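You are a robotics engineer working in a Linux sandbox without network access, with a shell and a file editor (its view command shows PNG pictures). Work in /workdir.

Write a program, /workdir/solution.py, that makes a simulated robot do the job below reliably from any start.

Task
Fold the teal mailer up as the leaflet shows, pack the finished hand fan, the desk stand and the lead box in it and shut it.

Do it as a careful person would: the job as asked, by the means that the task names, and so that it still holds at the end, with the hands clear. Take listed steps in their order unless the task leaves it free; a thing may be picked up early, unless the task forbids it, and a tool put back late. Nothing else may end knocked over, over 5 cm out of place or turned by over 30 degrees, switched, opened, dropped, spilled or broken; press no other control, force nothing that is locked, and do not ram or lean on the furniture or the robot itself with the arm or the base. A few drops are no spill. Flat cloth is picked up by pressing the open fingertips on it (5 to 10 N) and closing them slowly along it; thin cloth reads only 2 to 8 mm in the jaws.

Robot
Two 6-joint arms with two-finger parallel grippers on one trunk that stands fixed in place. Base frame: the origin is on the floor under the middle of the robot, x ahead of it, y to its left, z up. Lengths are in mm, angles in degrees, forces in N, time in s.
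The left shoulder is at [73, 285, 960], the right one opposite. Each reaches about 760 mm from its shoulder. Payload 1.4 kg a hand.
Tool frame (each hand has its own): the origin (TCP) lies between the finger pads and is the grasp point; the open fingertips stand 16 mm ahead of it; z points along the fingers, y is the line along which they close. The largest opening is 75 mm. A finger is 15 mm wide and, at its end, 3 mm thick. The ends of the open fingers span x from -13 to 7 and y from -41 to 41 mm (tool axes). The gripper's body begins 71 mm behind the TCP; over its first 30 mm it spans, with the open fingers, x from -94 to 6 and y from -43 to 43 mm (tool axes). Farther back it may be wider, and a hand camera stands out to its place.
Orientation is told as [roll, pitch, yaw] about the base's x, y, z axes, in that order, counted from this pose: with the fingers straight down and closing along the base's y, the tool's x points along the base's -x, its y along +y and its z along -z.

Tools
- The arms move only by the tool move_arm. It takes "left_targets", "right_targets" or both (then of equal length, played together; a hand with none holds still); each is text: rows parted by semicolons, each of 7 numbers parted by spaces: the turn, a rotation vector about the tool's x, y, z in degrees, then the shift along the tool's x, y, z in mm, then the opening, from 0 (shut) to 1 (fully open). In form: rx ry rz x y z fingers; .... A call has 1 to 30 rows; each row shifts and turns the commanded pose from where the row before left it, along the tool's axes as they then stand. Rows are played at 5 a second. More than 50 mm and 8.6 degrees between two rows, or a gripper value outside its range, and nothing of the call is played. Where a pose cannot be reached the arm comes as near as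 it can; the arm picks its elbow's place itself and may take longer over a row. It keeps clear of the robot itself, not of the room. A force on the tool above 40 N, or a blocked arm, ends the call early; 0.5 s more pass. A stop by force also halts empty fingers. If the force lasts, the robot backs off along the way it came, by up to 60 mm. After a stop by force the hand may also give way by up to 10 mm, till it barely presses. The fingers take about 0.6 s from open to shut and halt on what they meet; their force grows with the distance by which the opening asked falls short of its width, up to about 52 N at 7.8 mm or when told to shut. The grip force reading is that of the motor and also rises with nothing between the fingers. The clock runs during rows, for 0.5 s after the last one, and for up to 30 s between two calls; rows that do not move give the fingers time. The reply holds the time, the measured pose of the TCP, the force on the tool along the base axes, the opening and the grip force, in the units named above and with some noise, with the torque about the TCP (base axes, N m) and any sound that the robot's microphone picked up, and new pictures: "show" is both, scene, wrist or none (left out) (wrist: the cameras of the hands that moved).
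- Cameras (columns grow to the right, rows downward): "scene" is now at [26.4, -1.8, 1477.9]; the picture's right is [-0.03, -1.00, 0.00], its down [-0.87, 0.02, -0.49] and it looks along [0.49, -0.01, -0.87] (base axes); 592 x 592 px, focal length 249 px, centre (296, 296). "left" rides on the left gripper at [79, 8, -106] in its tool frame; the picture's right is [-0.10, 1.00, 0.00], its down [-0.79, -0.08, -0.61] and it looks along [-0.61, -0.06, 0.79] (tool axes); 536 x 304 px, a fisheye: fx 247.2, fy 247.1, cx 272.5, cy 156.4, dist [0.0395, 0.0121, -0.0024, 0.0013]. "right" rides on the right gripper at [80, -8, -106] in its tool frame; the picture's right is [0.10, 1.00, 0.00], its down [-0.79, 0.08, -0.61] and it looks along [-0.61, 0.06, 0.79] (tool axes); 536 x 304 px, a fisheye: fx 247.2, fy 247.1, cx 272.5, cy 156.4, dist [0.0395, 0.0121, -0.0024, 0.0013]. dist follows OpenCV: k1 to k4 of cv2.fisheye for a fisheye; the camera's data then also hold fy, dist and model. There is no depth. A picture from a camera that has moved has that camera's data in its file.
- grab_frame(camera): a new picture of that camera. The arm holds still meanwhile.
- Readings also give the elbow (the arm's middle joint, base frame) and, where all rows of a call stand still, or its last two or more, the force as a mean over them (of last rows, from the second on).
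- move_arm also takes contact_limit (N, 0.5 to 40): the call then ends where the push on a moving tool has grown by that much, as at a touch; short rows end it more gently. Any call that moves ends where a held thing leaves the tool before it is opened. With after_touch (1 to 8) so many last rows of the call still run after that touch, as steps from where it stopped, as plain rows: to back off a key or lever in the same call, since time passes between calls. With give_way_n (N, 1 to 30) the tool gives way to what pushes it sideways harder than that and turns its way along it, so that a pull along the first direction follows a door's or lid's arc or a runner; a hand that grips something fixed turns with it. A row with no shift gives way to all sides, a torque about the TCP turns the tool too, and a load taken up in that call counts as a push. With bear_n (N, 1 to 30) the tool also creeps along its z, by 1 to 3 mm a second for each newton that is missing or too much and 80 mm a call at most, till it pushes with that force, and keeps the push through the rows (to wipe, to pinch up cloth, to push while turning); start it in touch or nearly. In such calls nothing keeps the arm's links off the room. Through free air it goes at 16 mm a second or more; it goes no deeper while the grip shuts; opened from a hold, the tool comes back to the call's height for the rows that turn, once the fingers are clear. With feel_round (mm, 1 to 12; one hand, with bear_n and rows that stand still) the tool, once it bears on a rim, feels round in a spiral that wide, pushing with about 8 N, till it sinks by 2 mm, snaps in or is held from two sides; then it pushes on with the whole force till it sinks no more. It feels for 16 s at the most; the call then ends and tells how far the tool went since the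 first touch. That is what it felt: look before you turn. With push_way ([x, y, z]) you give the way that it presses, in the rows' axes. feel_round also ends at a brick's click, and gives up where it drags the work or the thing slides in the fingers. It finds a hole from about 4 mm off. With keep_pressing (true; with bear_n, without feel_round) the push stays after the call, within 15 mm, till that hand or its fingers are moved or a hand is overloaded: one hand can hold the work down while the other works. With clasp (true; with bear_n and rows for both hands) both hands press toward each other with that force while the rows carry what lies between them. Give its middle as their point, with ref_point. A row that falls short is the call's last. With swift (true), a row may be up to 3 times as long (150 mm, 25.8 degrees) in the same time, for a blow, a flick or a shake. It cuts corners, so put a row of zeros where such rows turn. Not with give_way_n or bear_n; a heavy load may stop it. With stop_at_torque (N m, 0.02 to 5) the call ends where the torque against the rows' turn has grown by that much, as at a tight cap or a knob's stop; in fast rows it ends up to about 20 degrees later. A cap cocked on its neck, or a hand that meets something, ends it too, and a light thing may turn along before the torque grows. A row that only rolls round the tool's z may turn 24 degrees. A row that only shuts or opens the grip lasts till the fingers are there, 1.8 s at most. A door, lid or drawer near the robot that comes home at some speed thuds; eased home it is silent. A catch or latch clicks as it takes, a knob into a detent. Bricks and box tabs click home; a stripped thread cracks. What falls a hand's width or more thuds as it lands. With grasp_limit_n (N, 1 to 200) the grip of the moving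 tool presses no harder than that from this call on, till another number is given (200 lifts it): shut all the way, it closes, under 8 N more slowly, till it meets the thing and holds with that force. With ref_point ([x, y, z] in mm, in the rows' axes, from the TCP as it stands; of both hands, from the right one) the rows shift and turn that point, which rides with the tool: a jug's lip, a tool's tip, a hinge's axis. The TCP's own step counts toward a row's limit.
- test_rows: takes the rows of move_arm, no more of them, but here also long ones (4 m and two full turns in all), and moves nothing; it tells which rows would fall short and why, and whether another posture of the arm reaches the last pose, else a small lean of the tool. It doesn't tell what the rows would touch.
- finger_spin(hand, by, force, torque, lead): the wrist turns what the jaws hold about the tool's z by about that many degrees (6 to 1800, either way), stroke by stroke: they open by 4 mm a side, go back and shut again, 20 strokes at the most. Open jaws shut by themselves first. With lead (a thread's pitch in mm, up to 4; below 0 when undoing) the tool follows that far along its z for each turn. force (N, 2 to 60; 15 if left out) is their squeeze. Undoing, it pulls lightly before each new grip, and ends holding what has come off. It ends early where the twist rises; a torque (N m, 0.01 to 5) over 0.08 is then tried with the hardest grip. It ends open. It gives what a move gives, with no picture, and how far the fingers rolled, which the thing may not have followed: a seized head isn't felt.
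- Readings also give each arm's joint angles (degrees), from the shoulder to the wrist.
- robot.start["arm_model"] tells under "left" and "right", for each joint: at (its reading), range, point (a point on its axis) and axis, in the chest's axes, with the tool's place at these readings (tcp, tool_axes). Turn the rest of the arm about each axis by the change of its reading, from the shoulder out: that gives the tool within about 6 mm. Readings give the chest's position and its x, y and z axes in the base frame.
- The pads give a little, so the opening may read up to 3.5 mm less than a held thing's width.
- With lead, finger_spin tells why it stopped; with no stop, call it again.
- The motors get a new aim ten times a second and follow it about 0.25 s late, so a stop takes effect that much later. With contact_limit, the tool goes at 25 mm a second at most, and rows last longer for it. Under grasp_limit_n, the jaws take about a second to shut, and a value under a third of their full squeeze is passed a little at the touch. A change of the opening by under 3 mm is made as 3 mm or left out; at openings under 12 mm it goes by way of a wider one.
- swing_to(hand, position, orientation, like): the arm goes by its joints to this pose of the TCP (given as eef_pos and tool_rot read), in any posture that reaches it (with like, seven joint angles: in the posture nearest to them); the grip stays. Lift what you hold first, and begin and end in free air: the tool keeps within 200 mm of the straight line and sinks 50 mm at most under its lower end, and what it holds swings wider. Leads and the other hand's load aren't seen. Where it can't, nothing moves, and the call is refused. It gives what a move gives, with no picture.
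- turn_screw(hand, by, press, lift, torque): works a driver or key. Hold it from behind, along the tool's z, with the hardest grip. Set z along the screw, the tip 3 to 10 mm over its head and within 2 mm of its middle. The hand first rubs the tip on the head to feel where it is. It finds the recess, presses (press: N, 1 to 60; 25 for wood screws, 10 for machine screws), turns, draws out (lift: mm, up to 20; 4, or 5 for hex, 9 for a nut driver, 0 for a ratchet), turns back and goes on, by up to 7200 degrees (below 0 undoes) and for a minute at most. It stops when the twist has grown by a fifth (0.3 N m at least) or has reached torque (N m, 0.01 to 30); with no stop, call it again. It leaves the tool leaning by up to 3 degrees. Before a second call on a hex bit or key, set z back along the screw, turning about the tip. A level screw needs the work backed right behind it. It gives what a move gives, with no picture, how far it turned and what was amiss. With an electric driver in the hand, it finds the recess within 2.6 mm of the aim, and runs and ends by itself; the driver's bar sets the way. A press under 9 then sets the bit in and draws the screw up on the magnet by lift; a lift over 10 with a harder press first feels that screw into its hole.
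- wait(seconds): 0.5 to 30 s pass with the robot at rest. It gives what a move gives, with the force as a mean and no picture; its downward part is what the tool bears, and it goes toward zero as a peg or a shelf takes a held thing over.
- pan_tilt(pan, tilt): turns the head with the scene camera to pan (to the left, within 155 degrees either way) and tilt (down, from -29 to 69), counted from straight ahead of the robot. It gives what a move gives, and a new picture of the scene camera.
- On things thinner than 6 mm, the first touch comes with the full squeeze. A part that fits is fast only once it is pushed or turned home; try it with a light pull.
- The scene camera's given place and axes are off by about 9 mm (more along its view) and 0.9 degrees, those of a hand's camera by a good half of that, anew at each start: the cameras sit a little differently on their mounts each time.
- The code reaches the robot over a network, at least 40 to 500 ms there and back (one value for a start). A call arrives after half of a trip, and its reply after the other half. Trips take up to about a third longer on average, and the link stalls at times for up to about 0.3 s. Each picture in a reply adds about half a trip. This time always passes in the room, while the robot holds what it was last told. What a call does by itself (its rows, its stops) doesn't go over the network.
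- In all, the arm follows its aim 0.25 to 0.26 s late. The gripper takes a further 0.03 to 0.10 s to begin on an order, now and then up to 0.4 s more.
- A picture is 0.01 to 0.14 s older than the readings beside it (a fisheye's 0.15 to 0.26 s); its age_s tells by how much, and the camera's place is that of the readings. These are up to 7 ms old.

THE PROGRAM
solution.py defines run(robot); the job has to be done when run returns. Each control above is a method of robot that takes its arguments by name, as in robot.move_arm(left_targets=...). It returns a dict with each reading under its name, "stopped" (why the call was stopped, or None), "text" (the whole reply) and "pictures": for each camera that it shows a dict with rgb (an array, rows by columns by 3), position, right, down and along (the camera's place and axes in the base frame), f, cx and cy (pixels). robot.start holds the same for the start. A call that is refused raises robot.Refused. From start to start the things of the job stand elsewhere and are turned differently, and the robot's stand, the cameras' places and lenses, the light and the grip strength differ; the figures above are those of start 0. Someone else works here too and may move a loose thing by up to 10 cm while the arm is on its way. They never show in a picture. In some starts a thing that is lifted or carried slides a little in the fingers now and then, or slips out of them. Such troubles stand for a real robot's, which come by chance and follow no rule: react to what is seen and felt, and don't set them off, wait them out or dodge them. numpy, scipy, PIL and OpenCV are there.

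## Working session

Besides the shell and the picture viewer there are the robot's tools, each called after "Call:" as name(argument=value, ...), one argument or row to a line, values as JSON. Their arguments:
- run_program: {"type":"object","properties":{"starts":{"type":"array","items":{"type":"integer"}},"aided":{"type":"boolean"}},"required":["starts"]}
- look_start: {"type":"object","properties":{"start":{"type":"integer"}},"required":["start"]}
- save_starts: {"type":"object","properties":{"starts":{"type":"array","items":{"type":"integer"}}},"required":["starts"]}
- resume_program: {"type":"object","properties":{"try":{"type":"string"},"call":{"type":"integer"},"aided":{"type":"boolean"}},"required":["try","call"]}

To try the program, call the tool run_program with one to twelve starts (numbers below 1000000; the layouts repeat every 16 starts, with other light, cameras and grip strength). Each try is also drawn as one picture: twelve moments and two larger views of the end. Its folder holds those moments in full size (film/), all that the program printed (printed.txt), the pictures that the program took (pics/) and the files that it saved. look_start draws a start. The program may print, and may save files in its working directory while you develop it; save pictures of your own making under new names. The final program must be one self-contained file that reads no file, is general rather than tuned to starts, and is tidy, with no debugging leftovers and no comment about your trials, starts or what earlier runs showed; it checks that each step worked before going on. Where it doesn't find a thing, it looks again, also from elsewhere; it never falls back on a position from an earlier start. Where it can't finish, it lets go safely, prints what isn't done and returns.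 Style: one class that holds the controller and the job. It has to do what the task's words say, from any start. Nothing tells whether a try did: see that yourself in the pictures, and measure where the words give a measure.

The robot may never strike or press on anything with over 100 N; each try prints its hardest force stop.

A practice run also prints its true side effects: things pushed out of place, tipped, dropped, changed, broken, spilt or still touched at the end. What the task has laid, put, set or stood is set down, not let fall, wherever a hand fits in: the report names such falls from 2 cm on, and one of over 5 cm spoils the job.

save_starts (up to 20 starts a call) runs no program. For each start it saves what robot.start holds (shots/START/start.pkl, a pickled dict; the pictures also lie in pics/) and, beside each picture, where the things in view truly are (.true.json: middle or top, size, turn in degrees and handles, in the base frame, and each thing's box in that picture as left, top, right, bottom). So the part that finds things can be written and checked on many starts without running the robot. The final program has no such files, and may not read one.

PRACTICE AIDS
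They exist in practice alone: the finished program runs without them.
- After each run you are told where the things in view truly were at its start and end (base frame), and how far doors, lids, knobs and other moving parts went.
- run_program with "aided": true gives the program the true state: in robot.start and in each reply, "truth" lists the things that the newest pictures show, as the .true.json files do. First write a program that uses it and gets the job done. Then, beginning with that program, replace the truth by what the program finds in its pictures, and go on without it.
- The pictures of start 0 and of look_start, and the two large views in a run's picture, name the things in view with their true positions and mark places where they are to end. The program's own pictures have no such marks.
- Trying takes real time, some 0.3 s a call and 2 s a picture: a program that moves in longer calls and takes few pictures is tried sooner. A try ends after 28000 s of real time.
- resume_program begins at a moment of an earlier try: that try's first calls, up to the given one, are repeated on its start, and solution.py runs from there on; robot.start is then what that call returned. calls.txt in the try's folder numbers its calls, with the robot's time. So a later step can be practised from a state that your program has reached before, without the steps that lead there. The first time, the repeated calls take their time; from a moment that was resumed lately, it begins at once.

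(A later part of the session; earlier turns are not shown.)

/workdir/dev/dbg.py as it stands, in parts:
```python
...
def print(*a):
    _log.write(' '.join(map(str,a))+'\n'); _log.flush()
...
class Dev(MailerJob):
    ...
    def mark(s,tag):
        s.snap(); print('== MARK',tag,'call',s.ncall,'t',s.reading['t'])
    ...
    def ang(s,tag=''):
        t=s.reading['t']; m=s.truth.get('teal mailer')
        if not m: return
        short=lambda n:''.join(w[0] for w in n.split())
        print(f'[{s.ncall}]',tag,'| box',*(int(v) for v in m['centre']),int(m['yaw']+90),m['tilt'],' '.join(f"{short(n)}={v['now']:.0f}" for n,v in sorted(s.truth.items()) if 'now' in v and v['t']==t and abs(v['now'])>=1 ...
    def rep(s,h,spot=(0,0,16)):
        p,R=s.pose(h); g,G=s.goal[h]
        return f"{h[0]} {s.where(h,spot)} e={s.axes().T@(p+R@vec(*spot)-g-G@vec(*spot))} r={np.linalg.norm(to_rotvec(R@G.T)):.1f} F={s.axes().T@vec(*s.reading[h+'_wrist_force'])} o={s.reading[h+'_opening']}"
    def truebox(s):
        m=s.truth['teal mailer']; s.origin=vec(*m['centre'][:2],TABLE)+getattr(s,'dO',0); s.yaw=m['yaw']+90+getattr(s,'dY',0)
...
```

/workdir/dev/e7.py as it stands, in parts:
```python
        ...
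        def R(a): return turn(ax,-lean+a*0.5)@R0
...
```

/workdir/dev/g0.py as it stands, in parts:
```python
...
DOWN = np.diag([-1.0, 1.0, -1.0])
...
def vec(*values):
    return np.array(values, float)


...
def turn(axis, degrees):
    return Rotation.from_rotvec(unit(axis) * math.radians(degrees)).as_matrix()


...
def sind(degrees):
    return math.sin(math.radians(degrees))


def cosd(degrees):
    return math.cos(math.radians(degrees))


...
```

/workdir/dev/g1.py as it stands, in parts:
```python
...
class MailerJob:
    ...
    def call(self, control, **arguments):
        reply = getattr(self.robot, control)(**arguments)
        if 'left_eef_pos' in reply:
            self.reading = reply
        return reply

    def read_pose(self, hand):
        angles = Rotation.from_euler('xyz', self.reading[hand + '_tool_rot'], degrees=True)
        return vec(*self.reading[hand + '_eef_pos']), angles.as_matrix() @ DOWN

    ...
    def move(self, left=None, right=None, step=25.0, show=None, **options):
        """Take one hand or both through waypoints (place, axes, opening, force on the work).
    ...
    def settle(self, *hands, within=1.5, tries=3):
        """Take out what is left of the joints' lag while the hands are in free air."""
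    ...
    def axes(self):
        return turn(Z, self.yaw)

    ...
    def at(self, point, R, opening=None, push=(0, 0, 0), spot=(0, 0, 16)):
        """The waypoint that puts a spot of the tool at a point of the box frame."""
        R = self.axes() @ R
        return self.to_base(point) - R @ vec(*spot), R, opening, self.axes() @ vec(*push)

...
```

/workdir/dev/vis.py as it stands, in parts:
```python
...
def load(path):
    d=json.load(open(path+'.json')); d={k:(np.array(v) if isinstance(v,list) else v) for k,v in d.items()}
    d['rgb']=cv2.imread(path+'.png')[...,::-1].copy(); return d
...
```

```bash
cd /workdir && cat dev/dbg.py dev/mk.py dev/e7.py dev/sim.py dev/sheet.py
```

```text
import pickle, time, base64
np.set_printoptions(precision=1, suppress=True, linewidth=200)
_log=open('log.txt','w')
def print(*a):
    _log.write(' '.join(map(str,a))+'\n'); _log.flush()
KEEP=None
class Dev(MailerJob):
    ncall=0
    def __init__(s,robot,state=None):
        s.truth={}; s.rec=[]; s.snaps={}
        super().__init__(robot); s.note(robot.start)
        if state:
            s.__dict__.update(pickle.loads(base64.b64decode(state)))
    def note(s,r):
        for t in r.get('truth') or []: s.truth[t['name'].replace('teal mailer ','')]=dict(t,t=r.get('t'))
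    def snap(s):
        s.snaps[s.ncall]=pickle.dumps({k:v for k,v in s.__dict__.items() if k not in('robot','reading','rec','snaps')})
    def call(s,control,**a):
        r=super().call(control,**a); s.note(r); s.ncall+=1
        extra=[l for l in r['text'].split('\n') if not l.startswith(('t:','left_','right_','chest','head','left joints','right joints'))]
        if r.get('stopped') or (extra and control!='grab_frame'): print('  #',s.ncall,control,'TEXT',r.get('stopped'),extra)
        s.rec.append(dict(n=s.ncall,control=control,args=a,cmd=dict(s.command),goal=dict(s.goal),push=dict(s.push),heading=dict(s.heading),r={k:v for k,v in r.items() if k!='pictures'},pics={k:{a:b for a,b in v.items() if a!='rgb'} for k,v in r.get('pictures',{}).items()},box=(s.origin,s.yaw)))
        return r
    def mark(s,tag):
        s.snap(); print('== MARK',tag,'call',s.ncall,'t',s.reading['t'])
    def save(s):
        pickle.dump(dict(rec=s.rec,snaps=s.snaps),open('rec.pkl','wb'))
    def ang(s,tag=''):
        t=s.reading['t']; m=s.truth.get('teal mailer')
        if not m: return
        short=lambda n:''.join(w[0] for w in n.split())
        print(f'[{s.ncall}]',tag,'| box',*(int(v) for v in m['centre']),int(m['yaw']+90),m['tilt'],' '.join(f"{short(n)}={v['now']:.0f}" for n,v in sorted(s.truth.items()) if 'now' in v and v['t']==t and abs(v['now'])>=1))
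    def rep(s,h,spot=(0,0,16)):
        p,R=s.pose(h); g,G=s.goal[h]
        return f"{h[0]} {s.where(h,spot)} e={s.axes().T@(p+R@vec(*spot)-g-G@vec(*spot))} r={np.linalg.norm(to_rotvec(R@G.T)):.1f} F={s.axes().T@vec(*s.reading[h+'_wrist_force'])} o={s.reading[h+'_opening']}"
    def truebox(s):
        m=s.truth['teal mailer']; s.origin=vec(*m['centre'][:2],TABLE)+getattr(s,'dO',0); s.yaw=m['yaw']+90+getattr(s,'dY',0)
    def tie(s):
        m=s.truth['teal mailer']; s.dO=s.origin-vec(*m['centre'][:2],TABLE); s.dY=s.yaw-m['yaw']-90; print('tie',s.dO,s.dY)
def run(robot):
    s=Dev(robot,globals().get('STATE'))
    try: exp(s)
    except Exception:
        import traceback; print(traceback.format_exc())
    s.mark('end'); s.save()
#!/usr/bin/env python3
# mk.py exp.py [run_dir call]  -> builds a development solution.py
import sys,pickle,base64,glob
src=''.join(open(f).read() for f in sorted(glob.glob('/workdir/dev/g[0-8].py')))+open('/workdir/dev/dbg.py').read()+'\n'+open('/workdir/dev/'+sys.argv[1]).read()
if len(sys.argv)>2:
    run=sorted(glob.glob(f'/workdir/runs/{sys.argv[2]}*'))[0]
    sn=pickle.load(open(run+'/rec.pkl','rb'))['snaps']; n=int(sys.argv[3]) if len(sys.argv)>3 else max(sn)
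    src+='\nSTATE=%r\n'%base64.b64encode(sn[n]).decode(); print(run.split('/')[-1],'call',n)
open('/workdir/solution.py','w').write(src); compile(src,'s','exec')
def exp(s):
    s.calibrate(); s.tie(); s.mark('cal')
    k=int(np.argmin([abs(s.origin[1]-y) for y in (-72,16,-107,107)]))
    lean=(6,12,20,30)[k]; print('lean',lean)
    def lift(h,o,hinge,out,L,R0,Fn,angles,hold,Rh):
        "out: horizontal unit vector from the hinge to the free edge"
        ax=np.cross(out,Z)
        sg=np.sign(R0[:,1]@out); spot=(0,37.5*sg,16)
        def R(a): return turn(ax,-lean+a*0.5)@R0
        def P(a,r): return hinge+out*r*cosd(a)+Z*(r*sind(a)+1)
        s.move(**{h:[s.at(P(0,L+12)+Z*50,R(0),1,spot=spot)],o:[s.at(hold+Z*50,Rh,0)]},step=40)
        s.move(**{h:[s.at(P(0,L+10)+Z*12,R(0),1,spot=spot)],o:[s.at(hold+Z*12,Rh,0)]}); s.settle(h,o)
        s.move(**{h:[s.at(P(0,L+10),R(0),1,(0,0,-2),spot)],o:[s.at(hold,Rh,0,(0,0,-15))]},step=6); print('  down',s.rep(h,spot))
        s.move(**{h:[s.at(P(0,L),R(0),1,-out*3+vec(0,0,-1),spot),s.at(P(0,L),R(0),1,-out*Fn,spot)],o:[s.at(hold,Rh,0,vec(0,0,-15)),s.at(hold,Rh,0,vec(0,0,-15)+out*(Fn-5))]},step=4,show='wrist'); print('  push',s.rep(h,spot)); s.ang()
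        prev=0
        for a in angles:
            s.move(**{h:[s.at(P(b,L),R(b),1,-Fn*(out*cosd(b)+Z*sind(b)),spot) for b in np.arange(prev+5,a+1,5)]},step=8,show='wrist'); prev=a
            s.ang(f'  {a} '+s.rep(h,spot))
        s.move(**{h:[s.at(P(a,L),R(a),1,spot=spot),s.at(P(a,L+25)+Z*30,R(a),1,spot=spot)]},show='both'); s.ang('  released')
        s.move(**{o:[s.at(hold,Rh,0),s.at(hold+Z*80,Rh,0)],h:[s.at(P(a,L+25)+Z*80,R(a),1,spot=spot)]}); s.truebox()
    lift('left','right',vec(0,182,0),Y,67,DOWN,8,(15,30,50),vec(0,-20,3),turn(X,20)@turn(Z,45)@DOWN); s.mark('a')
    s.park('left','right')
    lift('right','left',vec(-64,-50,0),-X,64.3,turn(Z,90)@DOWN,8,(15,30,50),vec(20,50,3),turn(X,-25)@turn(Z,-80)@DOWN)
import sys,glob,json,pickle
exec(''.join(open(f).read() for f in sorted(glob.glob('/workdir/dev/g[0-8].py'))))
from scipy.spatial import ConvexHull,cKDTree
np.set_printoptions(precision=1,suppress=True,linewidth=200)
def boxv(x,y,z): return np.array([[a,b,c] for a in x for b in y for c in z],float)
def cyl(a,b,r,n=12):
    a=vec(*a);b=vec(*b);d=unit(b-a);u=unit(np.cross(d,[.3,.5,.8]));v=np.cross(d,u)
    return np.array([e+r*(u*np.cos(t)+v*np.sin(t)) for e in(a,b) for t in np.arange(n)*2*np.pi/n])
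def frames(hand,q):
    s=SIDE[hand]
    pts=np.array([[60,0,960],[80,0,960],[80,0,1224],[325,0,1284],[399,0,1284],[399,0,1284]],float)+300*s*Y
    axes=np.array([-s*Z,Y,Y,Y,s*Z,-s*X]);T=from_rotvec(axes*(q-vec(0,0,90,0,90,0))[:,None]);R=np.eye(3);p=np.zeros(3);out=[]
    for i in range(6):
        p,R=R@(pts[i]-T[i]@pts[i])+p,R@T[i]; out.append((p+R@(300*s*Y),R))
    return out
def handparts(hand,g):
    o=37.5*g; P={}
    for sg,n in ((1,'f+'),(-1,'f-')):
        a=np.array([[7,0,16],[-7,0,16],[7,3,16],[-7,3,16],[8,0,-18],[8,12,-18],[-35,0,-22],[-35,11,-22],[10,0,-52],[10,24,-52],[-50,0,-52],[-50,24,-52]],float)
        b=np.array([[-35,0,-22],[-35,11,-22],[-58,0,-38],[-58,22,-38],[-95,0,-50],[-95,34,-50],[-95,0,-66],[-95,34,-66],[10,0,-52],[10,24,-52],[10,0,-62],[10,24,-62]],float)
        for v,m in ((a,n),(b,n+'root')): P[m]=(v+[0,o,0])*[1,sg,1]
    P['plate']=boxv((-94,6),(-43,43),(-85,-62)); P['block']=boxv((-94,-70),(-15,15),(-106,-85))
    P['motor']=cyl((-44,0,-85),(-44,0,-195),29)
    y=8*SIDE[hand]; P['rod']=boxv((-20,85),(y-5,y+5),(-125,-115))
    P['cam']=(boxv((-14,14),(-14,14),(-22,2))@turn(Y,-37.5).T)+[79,y,-106]
    return P
def parts(hand,p,R,g):
    P={k:v@R.T+p for k,v in handparts(hand,g).items()}
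    q=inverse(hand,p,R)
    if q is None: return P
    F=frames(hand,q); tr=lambda v,i:v@F[i][1].T+F[i][0]
    P['m5']=tr(cyl((399,0,1284+33),(399,0,1284+88),30),3)
    P['l4']=tr(np.vstack([cyl((325,-33,1284),(325,33,1284),32),boxv((360,375),(-25,25),(1284,1284+70))]),3)
    P['fore']=tr(np.vstack([boxv((130,),(-33,33),(1248,1320)),boxv((300,),(-27,27),(1258,1312))]),2)
    P['elbow']=tr(np.vstack([cyl((80,-45,1224),(80,45,1224),42),boxv((100,140),(-40,40),(1250,1325))]),2)
    P['upper']=tr(boxv((50,110),(-33,33),(990,1200)),1)
    return P
def surface(v,d=5):
    H=ConvexHull(v);out=[]
    for t in v[H.simplices]:
        n=int(max(np.linalg.norm(t-np.roll(t,1,0),axis=1))/d)+1
        i,j=np.meshgrid(np.arange(n+1),np.arange(n+1));m=i+j<=n
        out.append(t[0]+np.outer(i[m]/n,t[1]-t[0])+np.outer(j[m]/n,t[2]-t[0]))
    P=np.vstack(out); return P[np.unique(np.round(P/(d*.7)).astype(int),axis=0,return_index=True)[1]]
def gjk(A,B):
    "distance between convex vertex sets (0 when they overlap)"
    from scipy.optimize import nnls
    D=(A[:,None]-B[None]).reshape(-1,3); w,_=nnls(np.vstack([D.T,np.full(len(D),1e4)]),np.r_[0,0,0,1e4]); return np.linalg.norm(w@D)
def gap(P,Q,skip=()):
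    best=(1e9,'','')
    c=[(np.linalg.norm(a.mean(0)-b.mean(0))-np.linalg.norm(a-a.mean(0),axis=1).max()-np.linalg.norm(b-b.mean(0),axis=1).max(),k,l) for k,a in P.items() for l,b in Q.items() if k not in skip and l not in skip and (k,l) not in skip]
    for lb,k,l in sorted(c):
        if lb>best[0]: break
        best=min(best,(round(float(gjk(P[k],Q[l])),1),k,l))
    return best
WING=[(133,101.7),(137.5,116),(147,131),(165,147.5),(185,158),(228,158),(249,101.7)]
def panels(a):
    "a: dict of hinge angles (fw bw lid tf, l/r + fe be ow wt iw lw) -> convex slabs in the box frame"
    out={}
    def hinge(T,pt,ax,name):
        R=turn(ax,a.get(name,0)); pt=vec(*pt,1.5); return (T[0]+T[1]@(pt-R@pt),T[1]@R)
    def put(n,T,poly): out[n]=np.array([[x,y,z] for z in(0,3) for x,y in poly],float)@T[1].T+T[0]
    I=(np.zeros(3),np.eye(3)); rc=lambda x0,x1,w:[(x0,-w),(x1,-w),(x1,w),(x0,w)]
    put('base',I,rc(-64,64,113.3)); fw=hinge(I,(-64,0),Y,'fw');put('fw',fw,rc(-128.3,-64,109.8))
    bw=hinge(I,(64,0),-Y,'bw');put('bw',bw,rc(64,129,109.8)); lid=hinge(bw,(129,0),-Y,'lid');put('lid',lid,rc(129,253.7,101.7))
    put('tf',hinge(lid,(253.7,0),-Y,'tf'),[(253.7,-98),(297,-98),(308,-93),(312,-83),(312,83),(308,93),(297,98),(253.7,98)])
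    for s,n in((1,'l'),(-1,'r')):
        m=lambda P,sx=1:[(x*sx,y*s) for x,y in P]; ear=[(67,109.8),(125.8,109.8),(125.8,144),(112,170),(70,170),(67,167)]
        put(n+'fe',hinge(fw,(0,s*109.8),s*X,n+'fe'),m(ear,-1)); put(n+'be',hinge(bw,(0,s*109.8),s*X,n+'be'),m(ear))
        ow=hinge(I,(0,s*113.3),s*X,n+'ow');put(n+'ow',ow,m([(-65.5,113.3),(65.5,113.3),(65.5,178.3),(-65.5,178.3)]))
        wt=hinge(ow,(0,s*178.3),s*X,n+'wt');put(n+'wt',wt,m([(-61.5,178.3),(61.5,178.3),(61.5,185),(-61.5,185)]))
        put(n+'iw',hinge(wt,(0,s*185),s*X,n+'iw'),m([(-61.5,185),(61.5,185),(59,249),(-59,249)]))
        put(n+'lw',hinge(lid,(0,s*101.7),s*X,n+'lw'),m(WING))
    return out
def draw(groups,eye,target,size=440,scale=0.9):
    d=unit(vec(*target)-vec(*eye)); r=unit(np.cross(d,Z if abs(d[2])<.99 else X)); dn=np.cross(d,r); A=np.column_stack([r,dn,d])
    im=np.full((size,size,3),235,np.uint8); zb=np.full((size,size),1e9); yy,xx=np.mgrid[:size,:size]
    for P,col in groups:
        for k,v in P.items():
            c=(v-vec(*target))@A*scale+[size/2,size/2,0]; H=ConvexHull(c); m=np.zeros((size,size),np.uint8)
            o=ConvexHull(c[:,:2]).vertices; cv2.fillPoly(m,[np.round(c[o,:2]).astype(np.int32)],1); idx=np.nonzero(m)
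            E=H.equations[H.equations[:,2]<-1e-3]
            if not len(idx[0]) or not len(E): continue
            zz=-(E[:,0,None]*idx[1]+E[:,1,None]*idx[0]+E[:,3,None])/E[:,2,None]; f=zz.argmax(0); z=np.minimum(zz.max(0),c[:,2].max()); ok=z<zb[idx]
            sh=0.6+0.4*(E[:,:3]@unit([-.4,-.7,-.6])); zb[idx[0][ok],idx[1][ok]]=z[ok]; im[idx[0][ok],idx[1][ok]]=np.clip(sh[f[ok],None]*np.array(col),0,255)
    return im
O=vec(360,0,TABLE)
def tp(pt,R,g,spot=(0,0,16)): return (O+vec(*pt)-R@vec(*spot),R,g)
def scene(a,L=None,Rr=None):
    g=[({k:v+O for k,v in panels(a).items()},(170,180,60))]
    if L: g.append((parts('left',*L),(90,90,200)))
    if Rr: g.append((parts('right',*Rr),(200,120,90)))
    return g
def sheet(scenes,views=((-1,-.35,.6),),fn='a',size=340,scale=0.7,tgt=(20,0,70)):
    ims=[]
    for g in scenes:
        for v in views: ims.append(draw(g,O+vec(*tgt)+vec(*v)*1000,O+vec(*tgt),size,scale))
    n=min(len(ims),1380//size)
    while len(ims)%n: ims.append(ims[0]*0)
    cv2.imwrite(f'/workdir/view/{fn}.png',np.vstack([np.hstack(ims[i:i+n]) for i in range(0,len(ims),n)]))
def loadpic(path):
    d=json.load(open(path+'.json')); d={k:(np.array(v) if isinstance(v,list) else v) for k,v in d.items()}
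    d['rgb']=cv2.imread(path+'.png')[...,::-1].copy(); return d
def rpose(r,h): return vec(*r[h+'_eef_pos']),Rotation.from_euler('xyz',r[h+'_tool_rot'],degrees=True).as_matrix()@DOWN,r[h+'_opening']/75
import cv2,numpy as np,glob,sys,os
# sheet.py run cam first last [x0 y0 x1 y1 scale] 
run=sorted(glob.glob(f'/workdir/runs/{int(sys.argv[1]):03d}_*'))[0]; cam=sys.argv[2]
sel=sys.argv[3]
fs=sorted(glob.glob(f'{run}/pics/*_{cam}.png'),key=lambda f:int(os.path.basename(f).split('_')[0]))
num=lambda f:int(os.path.basename(f).split('_')[0])
if ':' in sel:
    a,b,*st=map(int,sel.split(':')); fs=[f for f in fs if a<=num(f)<=b][::st[0] if st else 1]
else:
    fs=[f for f in fs if num(f) in map(int,sel.split(','))]
crop=list(map(float,sys.argv[4:9])) if len(sys.argv)>4 else None
ims=[]
for f in fs:
    im=cv2.imread(f)
    if 'scene' not in f: im=cv2.rotate(im,cv2.ROTATE_180)
    if crop:
        x0,y0,x1,y1=map(int,crop[:4]); im=cv2.resize(im[y0:y1,x0:x1],None,fx=crop[4],fy=crop[4],interpolation=cv2.INTER_CUBIC)
    im=(255*(im/255.)**0.8).astype(np.uint8)
    cv2.putText(im,os.path.basename(f)[:-4],(3,14),0,0.5,(0,255,255),1); ims.append(im)
n=max(1,min(len(ims),1400//ims[0].shape[1]))
while len(ims)%n: ims.append(ims[0]*0)
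out=np.vstack([np.hstack(ims[i:i+n]) for i in range(0,len(ims),n)])
cv2.imwrite('/workdir/view/'+os.environ.get('O','a')+'.png',out); print(len(fs),out.shape)
```

```bash
cd /workdir && ls runs view start0/pics && cat runs/009_start15/log.txt | cut -c1-260 | tail -40
```

```text
runs:
002_start4
003_start4
004_start4
005_start4
006_start4
007_start15
007_start4
008_start15
009_start0
009_start10
009_start15
009_start5

start0/pics:
000_left.json
000_left.png
000_right.json
000_right.png
000_scene.json
000_scene.png

view:
a.png
all0.png
all1.png
b.png
leaf.png
mosaic.png
calibrated 10 0.75 1.87 [360.6 -78.7 740. ] -1.6272331954262231 {'left': array([ 1.1, -2.2,  2.5, -3.5, -0.5,  2.2,  0. ,  0.1, -0.1,  0.5,  1. ,  0. , -0.7, -0.2,  4.6, -0.1,  0.5,  0.2]), 'right': array([-1.2, -0.6, -1.3,  2.3,  1.3,  1. ,  0. ,  0.2,  0.4, 
tie [-1.4 -6.7  0. ] -1.6272331954262285
== MARK cal call 23 t 40.5
lean 6
  down l [  2.6 256.6   2.5] e=[ 2.6 -2.4  1.5] r=0.8 F=[1.9 0.8 6.1] o=75.1
  push l [  1.6 244.5   3.1] e=[ 1.6 -4.5  2.1] r=0.9 F=[-1.9  8.   0.1] o=75.1
[30]  | box 362 -72 741 0 0 
[31]   15 l [  1.8 243.2  18.8] e=[ 1.8 -3.5  0.4] r=1.1 F=[-1.6  8.7  0.9] o=75.1 | box 362 -72 741 0 0 liw=4 low=2 lwt=5
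[32]   30 l [  2.3 239.6  31.5] e=[ 2.3 -0.4 -3. ] r=0.9 F=[-2.7  8.7  1.6] o=75.1 | box 362 -72 741 0 0 liw=10 low=2 lwt=10
[33]   50 l [  3.2 228.9  47.1] e=[ 3.2  3.8 -5.2] r=1.1 F=[-0.6  9.1  3.2] o=75.1 | box 362 -72 741 0 0 liw=21 lwt=20
[34]   released | box 362 -72 741 0 0 liw=5 lwt=4
== MARK a call 35 t 62.1
  down r [-136.1  -46.2    4. ] e=[2.2 3.8 3. ] r=0.9 F=[ 0.5  1.1 11.5] o=74.7
  # 43 move_arm TEXT None ['left hand out of reach, approached as far as the arm can: row 5 (row 5: the arm would meet the other arm; short by 5.0 mm and 1.0 degrees)']
  push r [-123.9  -50.4    4.8] e=[ 0. -0.  0.] r=0.0 F=[-6.2 -0.6  1.8] o=75.1
[43]  | box 362 -72 741 0 0 liw=5 lwt=4
  # 44 move_arm TEXT None ['right hand out of reach, approached as far as the arm can: row 1 (row 1: the arm would meet the other arm; short by 10.0 mm and 1.0 degrees)']
[44]   15 r [-123.7  -50.4    4.9] e=[0. 0. 0.] r=0.0 F=[-7.9 -1.3  1.7] o=75.1 | box 362 -72 741 0 0 liw=5 lwt=4
  # 45 move_arm TEXT None ['right hand out of reach, approached as far as the arm can: row 1 (row 1: the arm would meet the other arm; short by 12.0 mm and 2.0 degrees)']
[45]   30 r [-123.6  -50.5    4.9] e=[-0.  0. -0.] r=0.0 F=[-6.9 -1.6  1.7] o=75.1 | box 362 -72 741 0 0 liw=5 lwt=4
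  # 46 move_arm TEXT None ['right hand out of reach, approached as far as the arm can: row 1 (row 1: the arm would meet the other arm; short by 10.0 mm and 4.0 degrees)']
[46]   50 r [-123.6  -50.5    4.9] e=[-0.  0. -0.] r=0.0 F=[-7.7 -1.   1.4] o=75.1 | box 362 -72 741 0 0 liw=5 lwt=4
  # 47 move_arm TEXT None ['right hand out of reach, approached as far as the arm can: row 1 (row 1: the arm would meet the other arm; short by 6.0 mm and 8.0 degrees)']
[47]   released | box 363 -73 741 0 0 liw=5 lwt=4
  # 48 move_arm TEXT None ['left hand out of reach, approached as far as the arm can: row 1 (row 1: the arm would meet the other arm; short by 8.0 mm and 1.0 degrees)', 'right hand out of reach, approached as far as the arm can: row 1 (row 1: the arm would mee
== MARK end call 48 t 82.2
```

View /workdir/start0/pics/000_scene.png

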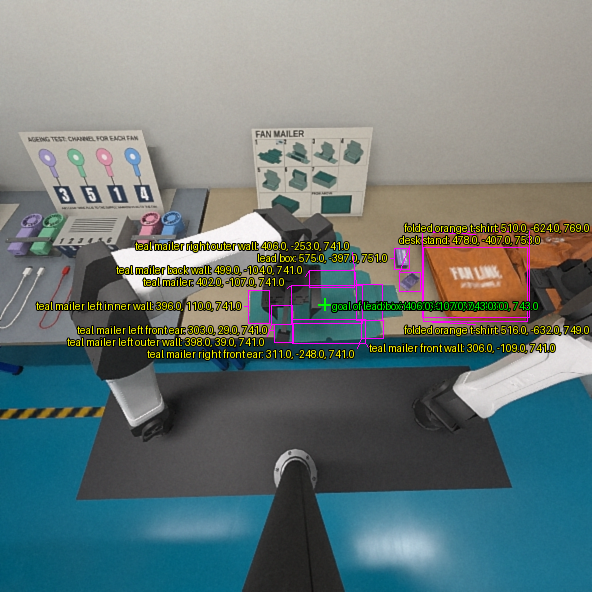

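View /workdir/view/leaf.png

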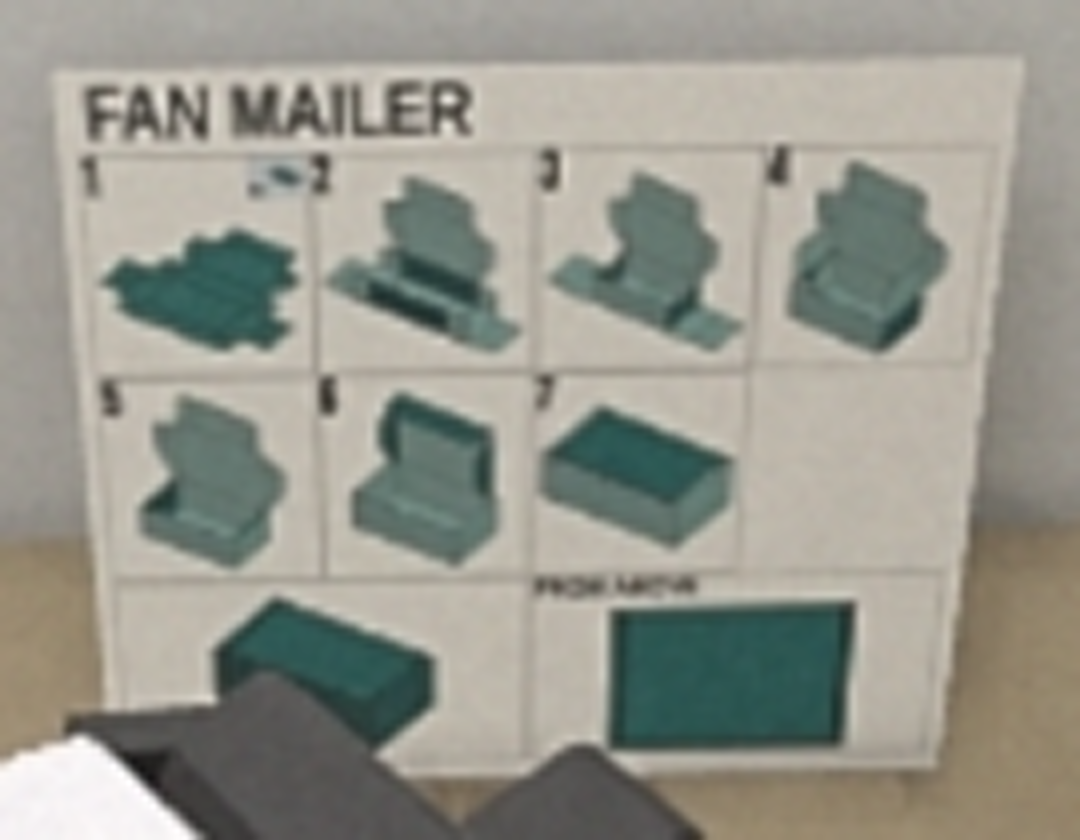

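View /workdir/view/all0.png

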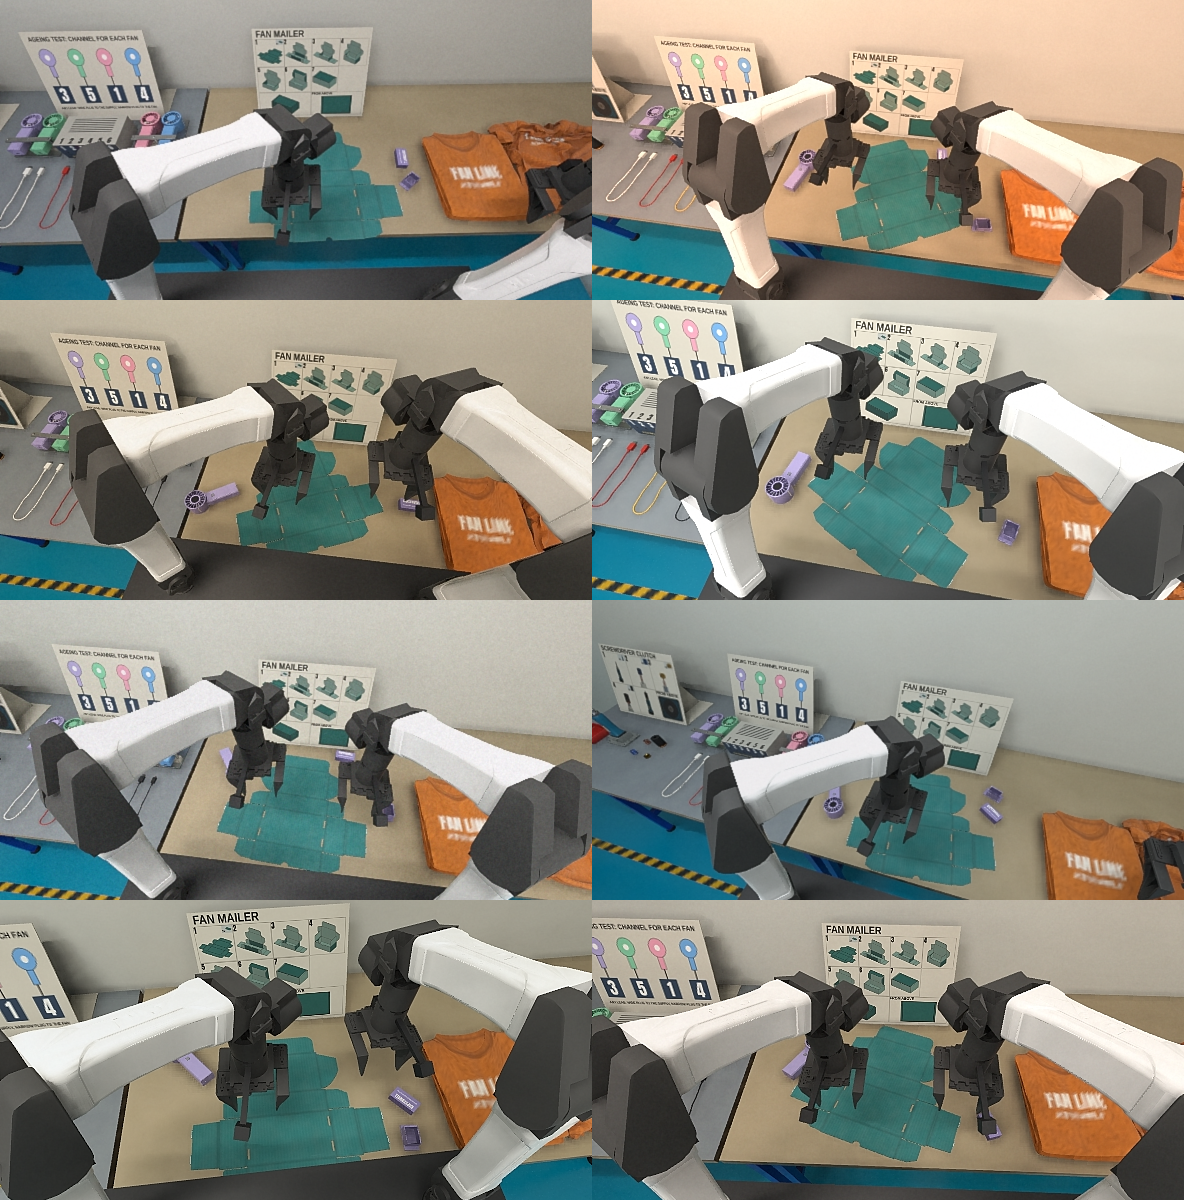

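```bash
cd /workdir && ls runs/009_start15 runs/009_start15/film shots/0 shots/0/pics; cat shots/0/pics/000_scene.true.json | python3 -c "
import json,sys
d=json.load(sys.stdin)
for t in (d if isinstance(d,list) else d.get('things',d)): print(json.dumps(t)[:420])
"
```

```text
runs/009_start15:
calls.txt
film
film.png
log.txt
pics
printed.txt
rec.pkl
solution.py

runs/009_start15/film:
00_0s.png
01_4s.png
02_19s.png
03_25s.png
04_32s.png
05_45s.png
06_50s.png
07_59s.png
08_65s.png
09_71s.png
10_81s.png
11_82s.png

shots/0:
pics
start.pkl

shots/0/pics:
000_left.json
000_left.png
000_left.true.json
000_right.json
000_right.png
000_right.true.json
000_scene.json
000_scene.png
000_scene.true.json
{"name": "teal mailer", "centre": [402.0, -107.0, 741.0], "size": [226.0, 128.0, 3.0], "yaw": -88.0, "tilt": 0, "foot_top_z": [740.0, 743.0], "box": [291, 285, 362, 323]}
{"name": "finished hand fan", "centre": [641.0, 224.0, 762.0], "size": [175.0, 70.0, 44.0], "yaw": 95.0, "tilt": 0, "foot_top_z": [740.0, 784.0]}
{"name": "teal mailer inside", "top": [406.0, -107.0, 743.0], "size": [182.0, 101.0], "yaw": -88.0}
{"name": "desk stand", "centre": [478.0, -407.0, 753.0], "size": [68.0, 38.0, 26.0], "yaw": -51.0, "tilt": 0, "foot_top_z": [740.0, 766.0], "box": [399, 272, 420, 291]}
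{"name": "lead box", "centre": [575.0, -397.0, 751.0], "size": [75.0, 36.0, 22.0], "yaw": 175.0, "tilt": 0, "foot_top_z": [740.0, 762.0], "box": [394, 248, 409, 269]}
{"name": "teal mailer left front ear", "centre": [303.0, 29.0, 741.0], "handles": [[306.0, 53.0, 741.0]], "moves": "turns", "axis": [1.0, 0.03, 0.0], "pivot": [302.0, 0.0, 741.0], "now": -0.0, "shut_open": [90.0, 0.0], "box": [274, 324, 293, 342]}
{"name": "teal mailer front wall", "centre": [306.0, -109.0, 741.0], "moves": "turns", "axis": [-0.03, 1.0, 0.0], "pivot": [338.0, -108.0, 741.0], "now": 0.0, "shut_open": [90.0, 0.0], "box": [292, 319, 365, 343]}
{"name": "teal mailer left outer wall", "centre": [398.0, 39.0, 741.0], "moves": "turns", "axis": [1.0, 0.03, 0.0], "pivot": [399.0, 7.0, 741.0], "now": 0.0, "shut_open": [90.0, 0.0], "box": [271, 305, 292, 324]}
{"name": "teal mailer left wall top", "centre": [397.0, 75.0, 741.0], "moves": "turns", "axis": [1.0, 0.03, 0.0], "pivot": [397.0, 72.0, 741.0], "now": 0.0, "shut_open": [90.0, 0.0]}
{"name": "teal mailer left inner wall", "centre": [396.0, 110.0, 741.0], "handles": [[395.0, 135.0, 741.0]], "moves": "turns", "axis": [1.0, 0.03, 0.0], "pivot": [397.0, 78.0, 741.0], "now": 0.0, "shut_open": [90.0, 0.0], "box": [248, 290, 269, 323]}
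{"name": "teal mailer left back ear", "centre": [493.0, 35.0, 741.0], "handles": [[489.0, 58.0, 741.0]], "moves": "turns", "axis": [1.0, 0.03, 0.0], "pivot": [496.0, 6.0, 741.0], "now": 0.0, "shut_open": [90.0, 0.0]}
{"name": "folded orange t-shirt", "centre": [510.0, -624.0, 769.0], "size": [286.0, 372.0, 20.0], "yaw": -89.0, "tilt": 0, "foot_top_z": [760.0, 779.0], "box": [422, 231, 529, 317]}
{"name": "teal mailer right front ear", "centre": [311.0, -248.0, 741.0], "handles": [[315.0, -271.0, 741.0]], "moves": "turns", "axis": [-1.0, -0.03, 0.0], "pivot": [308.0, -219.0, 741.0], "now": -0.0, "shut_open": [90.0, 0.0], "box": [361, 320, 383, 338]}
{"name": "folded orange t-shirt", "centre": [516.0, -632.0, 749.0], "size": [286.0, 372.0, 20.0], "yaw": -91.0, "tilt": 0, "foot_top_z": [736.0, 762.0], "box": [423, 247, 527, 321]}
{"name": "teal mailer back wall", "centre": [499.0, -104.0, 741.0], "moves": "turns", "axis": [0.03, -1.0, 0.0], "pivot": [466.0, -105.0, 741.0], "now": -0.0, "shut_open": [90.0, 0.0], "box": [309, 270, 354, 287]}
{"name": "teal mailer right outer wall", "centre": [406.0, -253.0, 741.0], "moves": "turns", "axis": [-1.0, -0.03, 0.0], "pivot": [405.0, -220.0, 741.0], "now": 0.0, "shut_open": [90.0, 0.0], "box": [356, 284, 382, 320]}
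```

```bash
cd /workdir && cat > dev/e8.py <<'EOF'
def exp(s):
    s.truebox()
    hold=vec(0,-70,3); Rh=turn(X,25)@DOWN
    sp=(0,37.5,16); R=lambda a: turn(X,-a)@DOWN
    s.move(left=[s.at((0,270,50),R(50),1,spot=sp)],right=[s.at(hold+Z*40,Rh,0)],step=40)
    s.move(left=[s.at((0,262,12),R(50),1,spot=sp)],right=[s.at(hold+Z*10,Rh,0)]); s.settle('left','right')
    s.move(left=[s.at((0,260,2),R(50),1,(0,0,-3),sp)],right=[s.at(hold,Rh,0,(0,0,-18))],step=6)
    s.move(left=[s.at((0,230,2),R(50),1,(0,-2,-3),sp)],step=8,show='wrist'); s.ang(s.rep('left',sp))
    s.move(left=[s.at((0,200,35),R(45),1,(0,-2,3),sp),s.at((0,160,60),R(35),1,(0,-4,2),sp)],step=10,show='wrist'); s.ang(s.rep('left',sp))
    s.move(left=[s.at((0,125,55),R(25),1,(0,-6,0),sp)],step=10,show='both'); s.ang(s.rep('left',sp))
    s.move(left=[s.at((0,260,30),R(35),1,(0,0,0),sp),s.at((0,290,100),R(35),1,(0,0,0),sp)],step=25,show='both'); s.ang('released')
    s.call('wait',seconds=5); s.call('grab_frame',camera='scene'); s.ang('5 s later')
    s.mark('b')
    s.move(left=[s.at((0,290,100),R(35),0),s.at((0,260,8),R(45),0),s.at((0,190,10),R(45),0),s.at((0,140,45),R(35),0,(0,-4,0)),s.at((0,100,45),R(30),0,(0,-8,0)),s.at((0,70,35),R(30),0,(0,-6,-6))],step=15,show='both'); s.ang(s.rep('left'))
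    s.move(left=[s.at((0,130,60),R(35),0),s.at((0,260,30),R(35),0)],step=25,show='both'); s.ang('released')
    s.call('wait',seconds=5); s.call('grab_frame',camera='scene'); s.ang('5 s later')
    s.mark('c')
    s.move(left=[s.at((0,140,45),R(35),0,(0,-4,0)),s.at((0,100,45),R(30),0,(0,-8,0)),s.at((0,70,35),R(30),0,(0,-6,-6))],step=15,show='both'); s.ang(s.rep('left'))
    s.call('wait',seconds=10); s.call('grab_frame',camera='scene'); s.ang('held 10 s '+s.rep('left'))
    s.move(left=[s.at((0,130,60),R(35),0),s.at((0,260,30),R(35),0)],step=25,show='both'); s.ang('released')
    s.move(left=[s.at((0,140,45),R(35),0,(0,-4,0)),s.at((0,100,45),R(30),0,(0,-8,0)),s.at((0,70,35),R(30),0,(0,-6,-6)),s.at((0,62,8),R(20),0,(0,0,-15))],step=15,show='both'); s.ang(s.rep('left'))
    s.move(left=[s.at((0,70,50),R(30),0),s.at((0,130,60),R(35),0),s.at((0,260,30),R(35),0)],step=25,show='both'); s.ang('released')
EOF
python3 dev/mk.py e8.py 009_start15 35
```

```text
009_start15 call 35
```

Call:
resume_program(
  try="009_start15",
  call=35,
  aided=true,
)

```text
start 15: the program ran to its end; ended at 130 s after 23 calls; force stops 0; side effects: fan box is still touched; picture: runs/010_start15/film.png
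truly, at the start (base frame, mm): teal mailer middle [362.0, -72.0, 741.0], turned -90.0 degrees; finished hand fan middle [521.0, 265.0, 762.0], turned -39.0 degrees; teal mailer inside top [366.0, -72.0, 743.0], turned -90.0 degrees; desk stand middle [258.0, -361.0, 753.0], turned -4.0 degrees; lead box middle [552.0, -306.0, 751.0], turned 95.0 degrees; teal mailer left front ear middle [267.0, 67.0, 741.0], turned to -0.0 degrees (shut 90.0, open 0.0); teal mailer left outer wall middle [362.0, 74.0, 741.0], turned to 0.0 degrees (shut 90.0, open 0.0); teal mailer front wall middle [266.0, -72.0, 741.0], turned to 0.0 degrees (shut 90.0, open 0.0); teal mailer left wall top middle [363.0, 110.0, 741.0], turned to 0.0 degrees (shut 90.0, open 0.0); teal mailer right outer wall middle [361.0, -218.0, 741.0], turned to 0.0 degrees (shut 90.0, open 0.0); teal mailer right wall top middle [361.0, -254.0, 741.0], turned to 0.0 degrees (shut 90.0, open 0.0); teal mailer right front ear middle [266.0, -211.0, 741.0], turned to -0.0 degrees (shut 90.0, open 0.0); teal mailer left inner wall middle [363.0, 145.0, 741.0], turned to 0.0 degrees (shut 90.0, open 0.0); teal mailer right inner wall middle [361.0, -289.0, 741.0], turned to 0.0 degrees (shut 90.0, open 0.0); teal mailer right back ear middle [457.0, -211.0, 741.0], turned to 0.0 degrees (shut 90.0, open 0.0); teal mailer left back ear middle [458.0, 66.0, 741.0], turned to 0.0 degrees (shut 90.0, open 0.0)
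truly, at the end (base frame, mm): teal mailer middle [362.0, -72.0, 741.0], turned -90.0 degrees; finished hand fan middle [529.0, 232.0, 762.0], turned -33.0 degrees; teal mailer inside top [366.0, -72.0, 743.0], turned -90.0 degrees; desk stand middle [258.0, -361.0, 753.0], turned -4.0 degrees; lead box middle [552.0, -306.0, 751.0], turned 95.0 degrees; teal mailer right outer wall middle [361.0, -218.0, 741.0], turned to 0.0 degrees (shut 90.0, open 0.0); teal mailer right wall top middle [361.0, -254.0, 742.0], turned to -0.0 degrees (shut 90.0, open 0.0); teal mailer right back ear middle [457.0, -211.0, 742.0], turned to 0.0 degrees (shut 90.0, open 0.0); teal mailer right front ear middle [266.0, -211.0, 742.0], turned to 0.0 degrees (shut 90.0, open 0.0); teal mailer back wall middle [459.0, -73.0, 741.0], turned to 0.0 degrees (shut 90.0, open 0.0); teal mailer front wall middle [266.0, -72.0, 741.0], turned to 0.0 degrees (shut 90.0, open 0.0); teal mailer right inner wall middle [361.0, -289.0, 742.0], turned to -0.0 degrees (shut 90.0, open 0.0); teal mailer left outer wall middle [362.0, 43.0, 774.0], turned to 87.0 degrees (shut 90.0, open 0.0); teal mailer left wall top middle [362.0, 44.0, 810.0], turned to 6.8 degrees (shut 90.0, open 0.0); teal mailer left back ear middle [458.0, 66.0, 742.0], turned to 0.0 degrees (shut 90.0, open 0.0); teal mailer left front ear middle [267.0, 67.0, 742.0], turned to 0.0 degrees (shut 90.0, open 0.0)
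truly, parts that move: teal mailer left front ear turns from 90 (shut) to 0 (open) degrees: -0 at the start, -0 to -0 on the way, 0 at the end; teal mailer left outer wall turns from 90 (shut) to 0 (open) degrees: 0 at the start, 0 to 146.6 on the way, 87 at the end; teal mailer front wall turns from 90 (shut) to 0 (open) degrees: 0 at the start, 0 to 0 on the way, 0 at the end; teal mailer left wall top turns from 90 (shut) to 0 (open) degrees: 0 at the start, 0 to 19.9 on the way, 6.8 at the end; teal mailer right outer wall turns from 90 (shut) to 0 (open) degrees: 0 at the start, 0 to 0 on the way, 0 at the end; teal mailer right wall top turns from 90 (shut) to 0 (open) degrees: 0 at the start, 0 to 0 on the way, -0 at the end; teal mailer right front ear turns from 90 (shut) to 0 (open) degrees: -0 at the start, -0 to -0 on the way, 0 at the end; teal mailer left inner wall turns from 90 (shut) to 0 (open) degrees: 0 at the start, 0 to 21.4 on the way, 6.7 at the end
```

```bash
cd /workdir && cat runs/010_start15/log.txt | cut -c1-260; ls runs/010_start15/pics; python3 dev/sheet.py 10 scene 0:99 130 130 430 380 1.15
```

```text
[42] l [  6.8 244.5   4.1] e=[ 6.8 14.5  2.1] r=2.8 F=[ 1.4 11.5 12.4] o=75.1 | box 362 -72 741 0 0 liw=5 lwt=4
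[43] l [  0.4 146.4  66.4] e=[  0.4 -13.6   6.4] r=3.8 F=[ 0.4  2.  -1.5] o=75.1 | box 362 -72 741 0 0 liw=8 low=62 lwt=8
[44] l [ 1.6 93.2 72.6] e=[  1.6 -31.8  17.6] r=7.3 F=[-3.5  2.3  3. ] o=74.7 | box 362 -72 741 0 0 liw=8 low=106 lwt=8
[45] released | box 362 -72 741 0 0 liw=5 low=38 lwt=4
[47] 5 s later | box 362 -72 741 0 0 
== MARK b call 47 t 86.8
[49] l [-0.4 58.1 46.3] e=[ -0.4 -11.9  11.3] r=4.1 F=[-4.   7.   9.6] o=0.0 | box 362 -72 741 0 0 liw=7 low=143 lwt=8
[50] released | box 362 -72 741 0 0 liw=7 low=74 lwt=6
[52] 5 s later | box 362 -72 741 0 0 
== MARK c call 52 t 102.7
[53] l [-1.1 56.8 46.8] e=[ -1.1 -13.2  11.8] r=4.4 F=[-4.2  7.5  8.9] o=0.0 | box 362 -72 741 0 0 liw=7 low=143 lwt=10
[55] held 10 s l [-1.1 56.5 46.6] e=[ -1.1 -13.5  11.6] r=4.0 F=[-3.6  7.   9.7] o=0.0 | box 362 -72 741 0 0 
[56] released | box 362 -72 741 0 0 liw=7 low=85 lwt=6
[57] l [ 0.8 56.1 40.2] e=[ 0.8 -5.9 32.2] r=6.5 F=[-2.1  8.8 27.1] o=0.0 | box 362 -72 741 0 0 liw=7 low=147 lwt=16
[58] released | box 362 -72 741 0 0 low=87 lwt=7
== MARK end call 58 t 129.3
054_left.json
054_left.png
055_left.json
055_left.png
056_left.json
056_left.png
056_scene.json
056_scene.png
057_left.json
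057_left.png
057_scene.json
057_scene.png
060_scene.json
060_scene.png
063_left.json
063_left.png
063_scene.json
063_scene.png
064_left.json
064_left.png
064_scene.json
064_scene.png
067_scene.json
067_scene.png
068_left.json
068_left.png
068_scene.json
068_scene.png
071_scene.json
071_scene.png
072_left.json
072_left.png
072_scene.json
072_scene.png
073_left.json
073_left.png
073_scene.json
073_scene.png
074_left.json
074_left.png
074_scene.json
074_scene.png
11 (864, 1380, 3)
```

View /workdir/view/a.png

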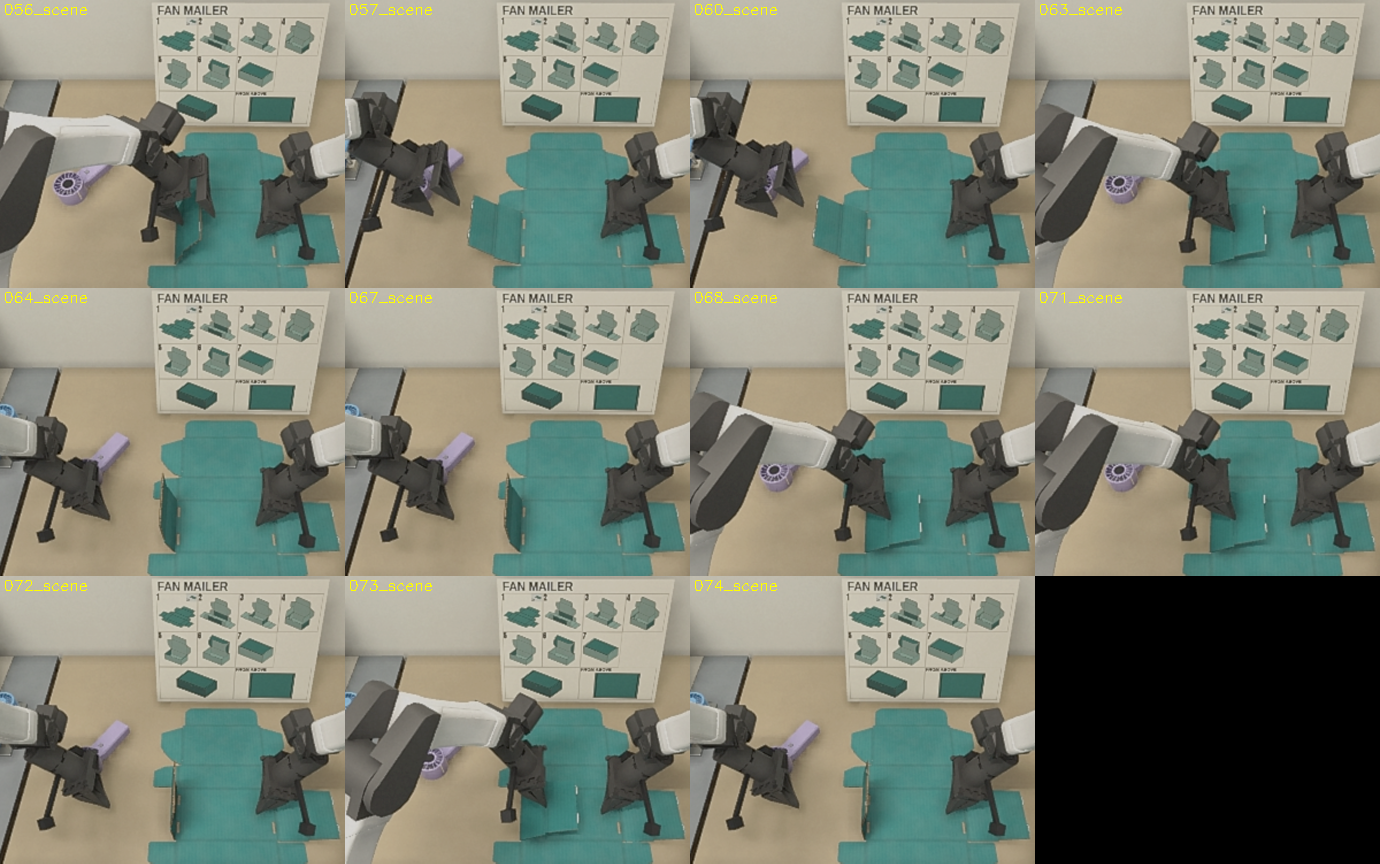

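```bash
cd /workdir
cat > dev/e9.py <<'EOF'
def exp(s):
    s.truebox()
    hold=vec(0,-70,3); Rh=turn(X,25)@DOWN
    sp=(0,37.5,16); R=lambda a: turn(X,-a)@DOWN
    s.move(left=[s.at((0,270,50),R(50),1,spot=sp)],right=[s.at(hold+Z*40,Rh,0)],step=40)
    s.move(left=[s.at((0,262,12),R(50),1,spot=sp)],right=[s.at(hold+Z*10,Rh,0)]); s.settle('left','right')
    s.move(left=[s.at((0,260,4),R(50),1,spot=sp)],right=[s.at(hold,Rh,0,(0,0,-18))],step=6)
    s.move(left=[s.at((0,230,4),R(50),1,(0,-1,0),sp)],step=8,show='wrist'); s.ang(s.rep('left',sp))
    s.move(left=[s.at((0,205,25),R(50),1,(0,-1,1),sp),s.at((0,185,22),R(50),1,(0,-1,1),sp),s.at((0,165,18),R(50),0,(0,-2,2),(0,3,16))],step=10,show='wrist'); s.ang(s.rep('left'))
    def P(a,r=50): return vec(0,113.3+r*cosd(a)+5*sind(a),1.5+r*sind(a)-5*cosd(a))
    def W(a,F): return s.at(P(a),R(max(10,min(50,50-(a-90)*0.5))),0,F*vec(0,-sind(a),cosd(a)))
    def look(tag):
        s.call('grab_frame',camera='scene'); t=s.truth['left outer wall']; print(tag,'t',t['t'],s.reading['t'],'ow',t['now'],s.rep('left'),'cmd-read',s.axes().T@(s.command['left'][0]-s.read_pose('left')[0]))
    prev=30
    for a,T,F in ((60,0,4),(60,10,3),(90,0,5),(90,3,5),(90,10,5),(90,30,5),(130,0,7),(130,10,7),(168,0,9),(168,10,9)):
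        s.move(left=[W(b,F*(b-prev+10)/(a-prev+10)) for b in np.linspace(prev,a,4)],step=15); look(f'at {a}')
        if T: s.call('wait',seconds=T); look(f' held {T}')
        prev=max(22,0.3*a)
        s.move(left=[W(b,0) for b in np.linspace(a,prev-8,4)[1:]],step=20); look('   released')
        prev=max(prev,s.truth['left outer wall']['now']-10)
    s.move(left=[s.at((0,200,100),R(20),0),s.at((0,150,190),R(0),0),s.at((0,30,170),R(0),0),s.at((0,40,80),R(0),0)],right=[s.at(hold,Rh,0,(0,0,-18))],step=30); look('over')
    s.move(left=[s.at((0,120,90),R(0),0,(0,2,0)),s.at((0,190,60),R(0),0,(0,2,-3)),s.at((0,200,8),R(0),0,(0,0,-8))],step=15); look('back')
    s.call('wait',seconds=10); look('held')
    s.move(left=[s.at((0,190,60),R(0),0),s.at((0,100,120),R(0),0),s.at((0,60,190),R(0),0)],step=25); look('released')
EOF
python3 dev/mk.py e9.py 009_start15 35
```

```text
009_start15 call 35
```

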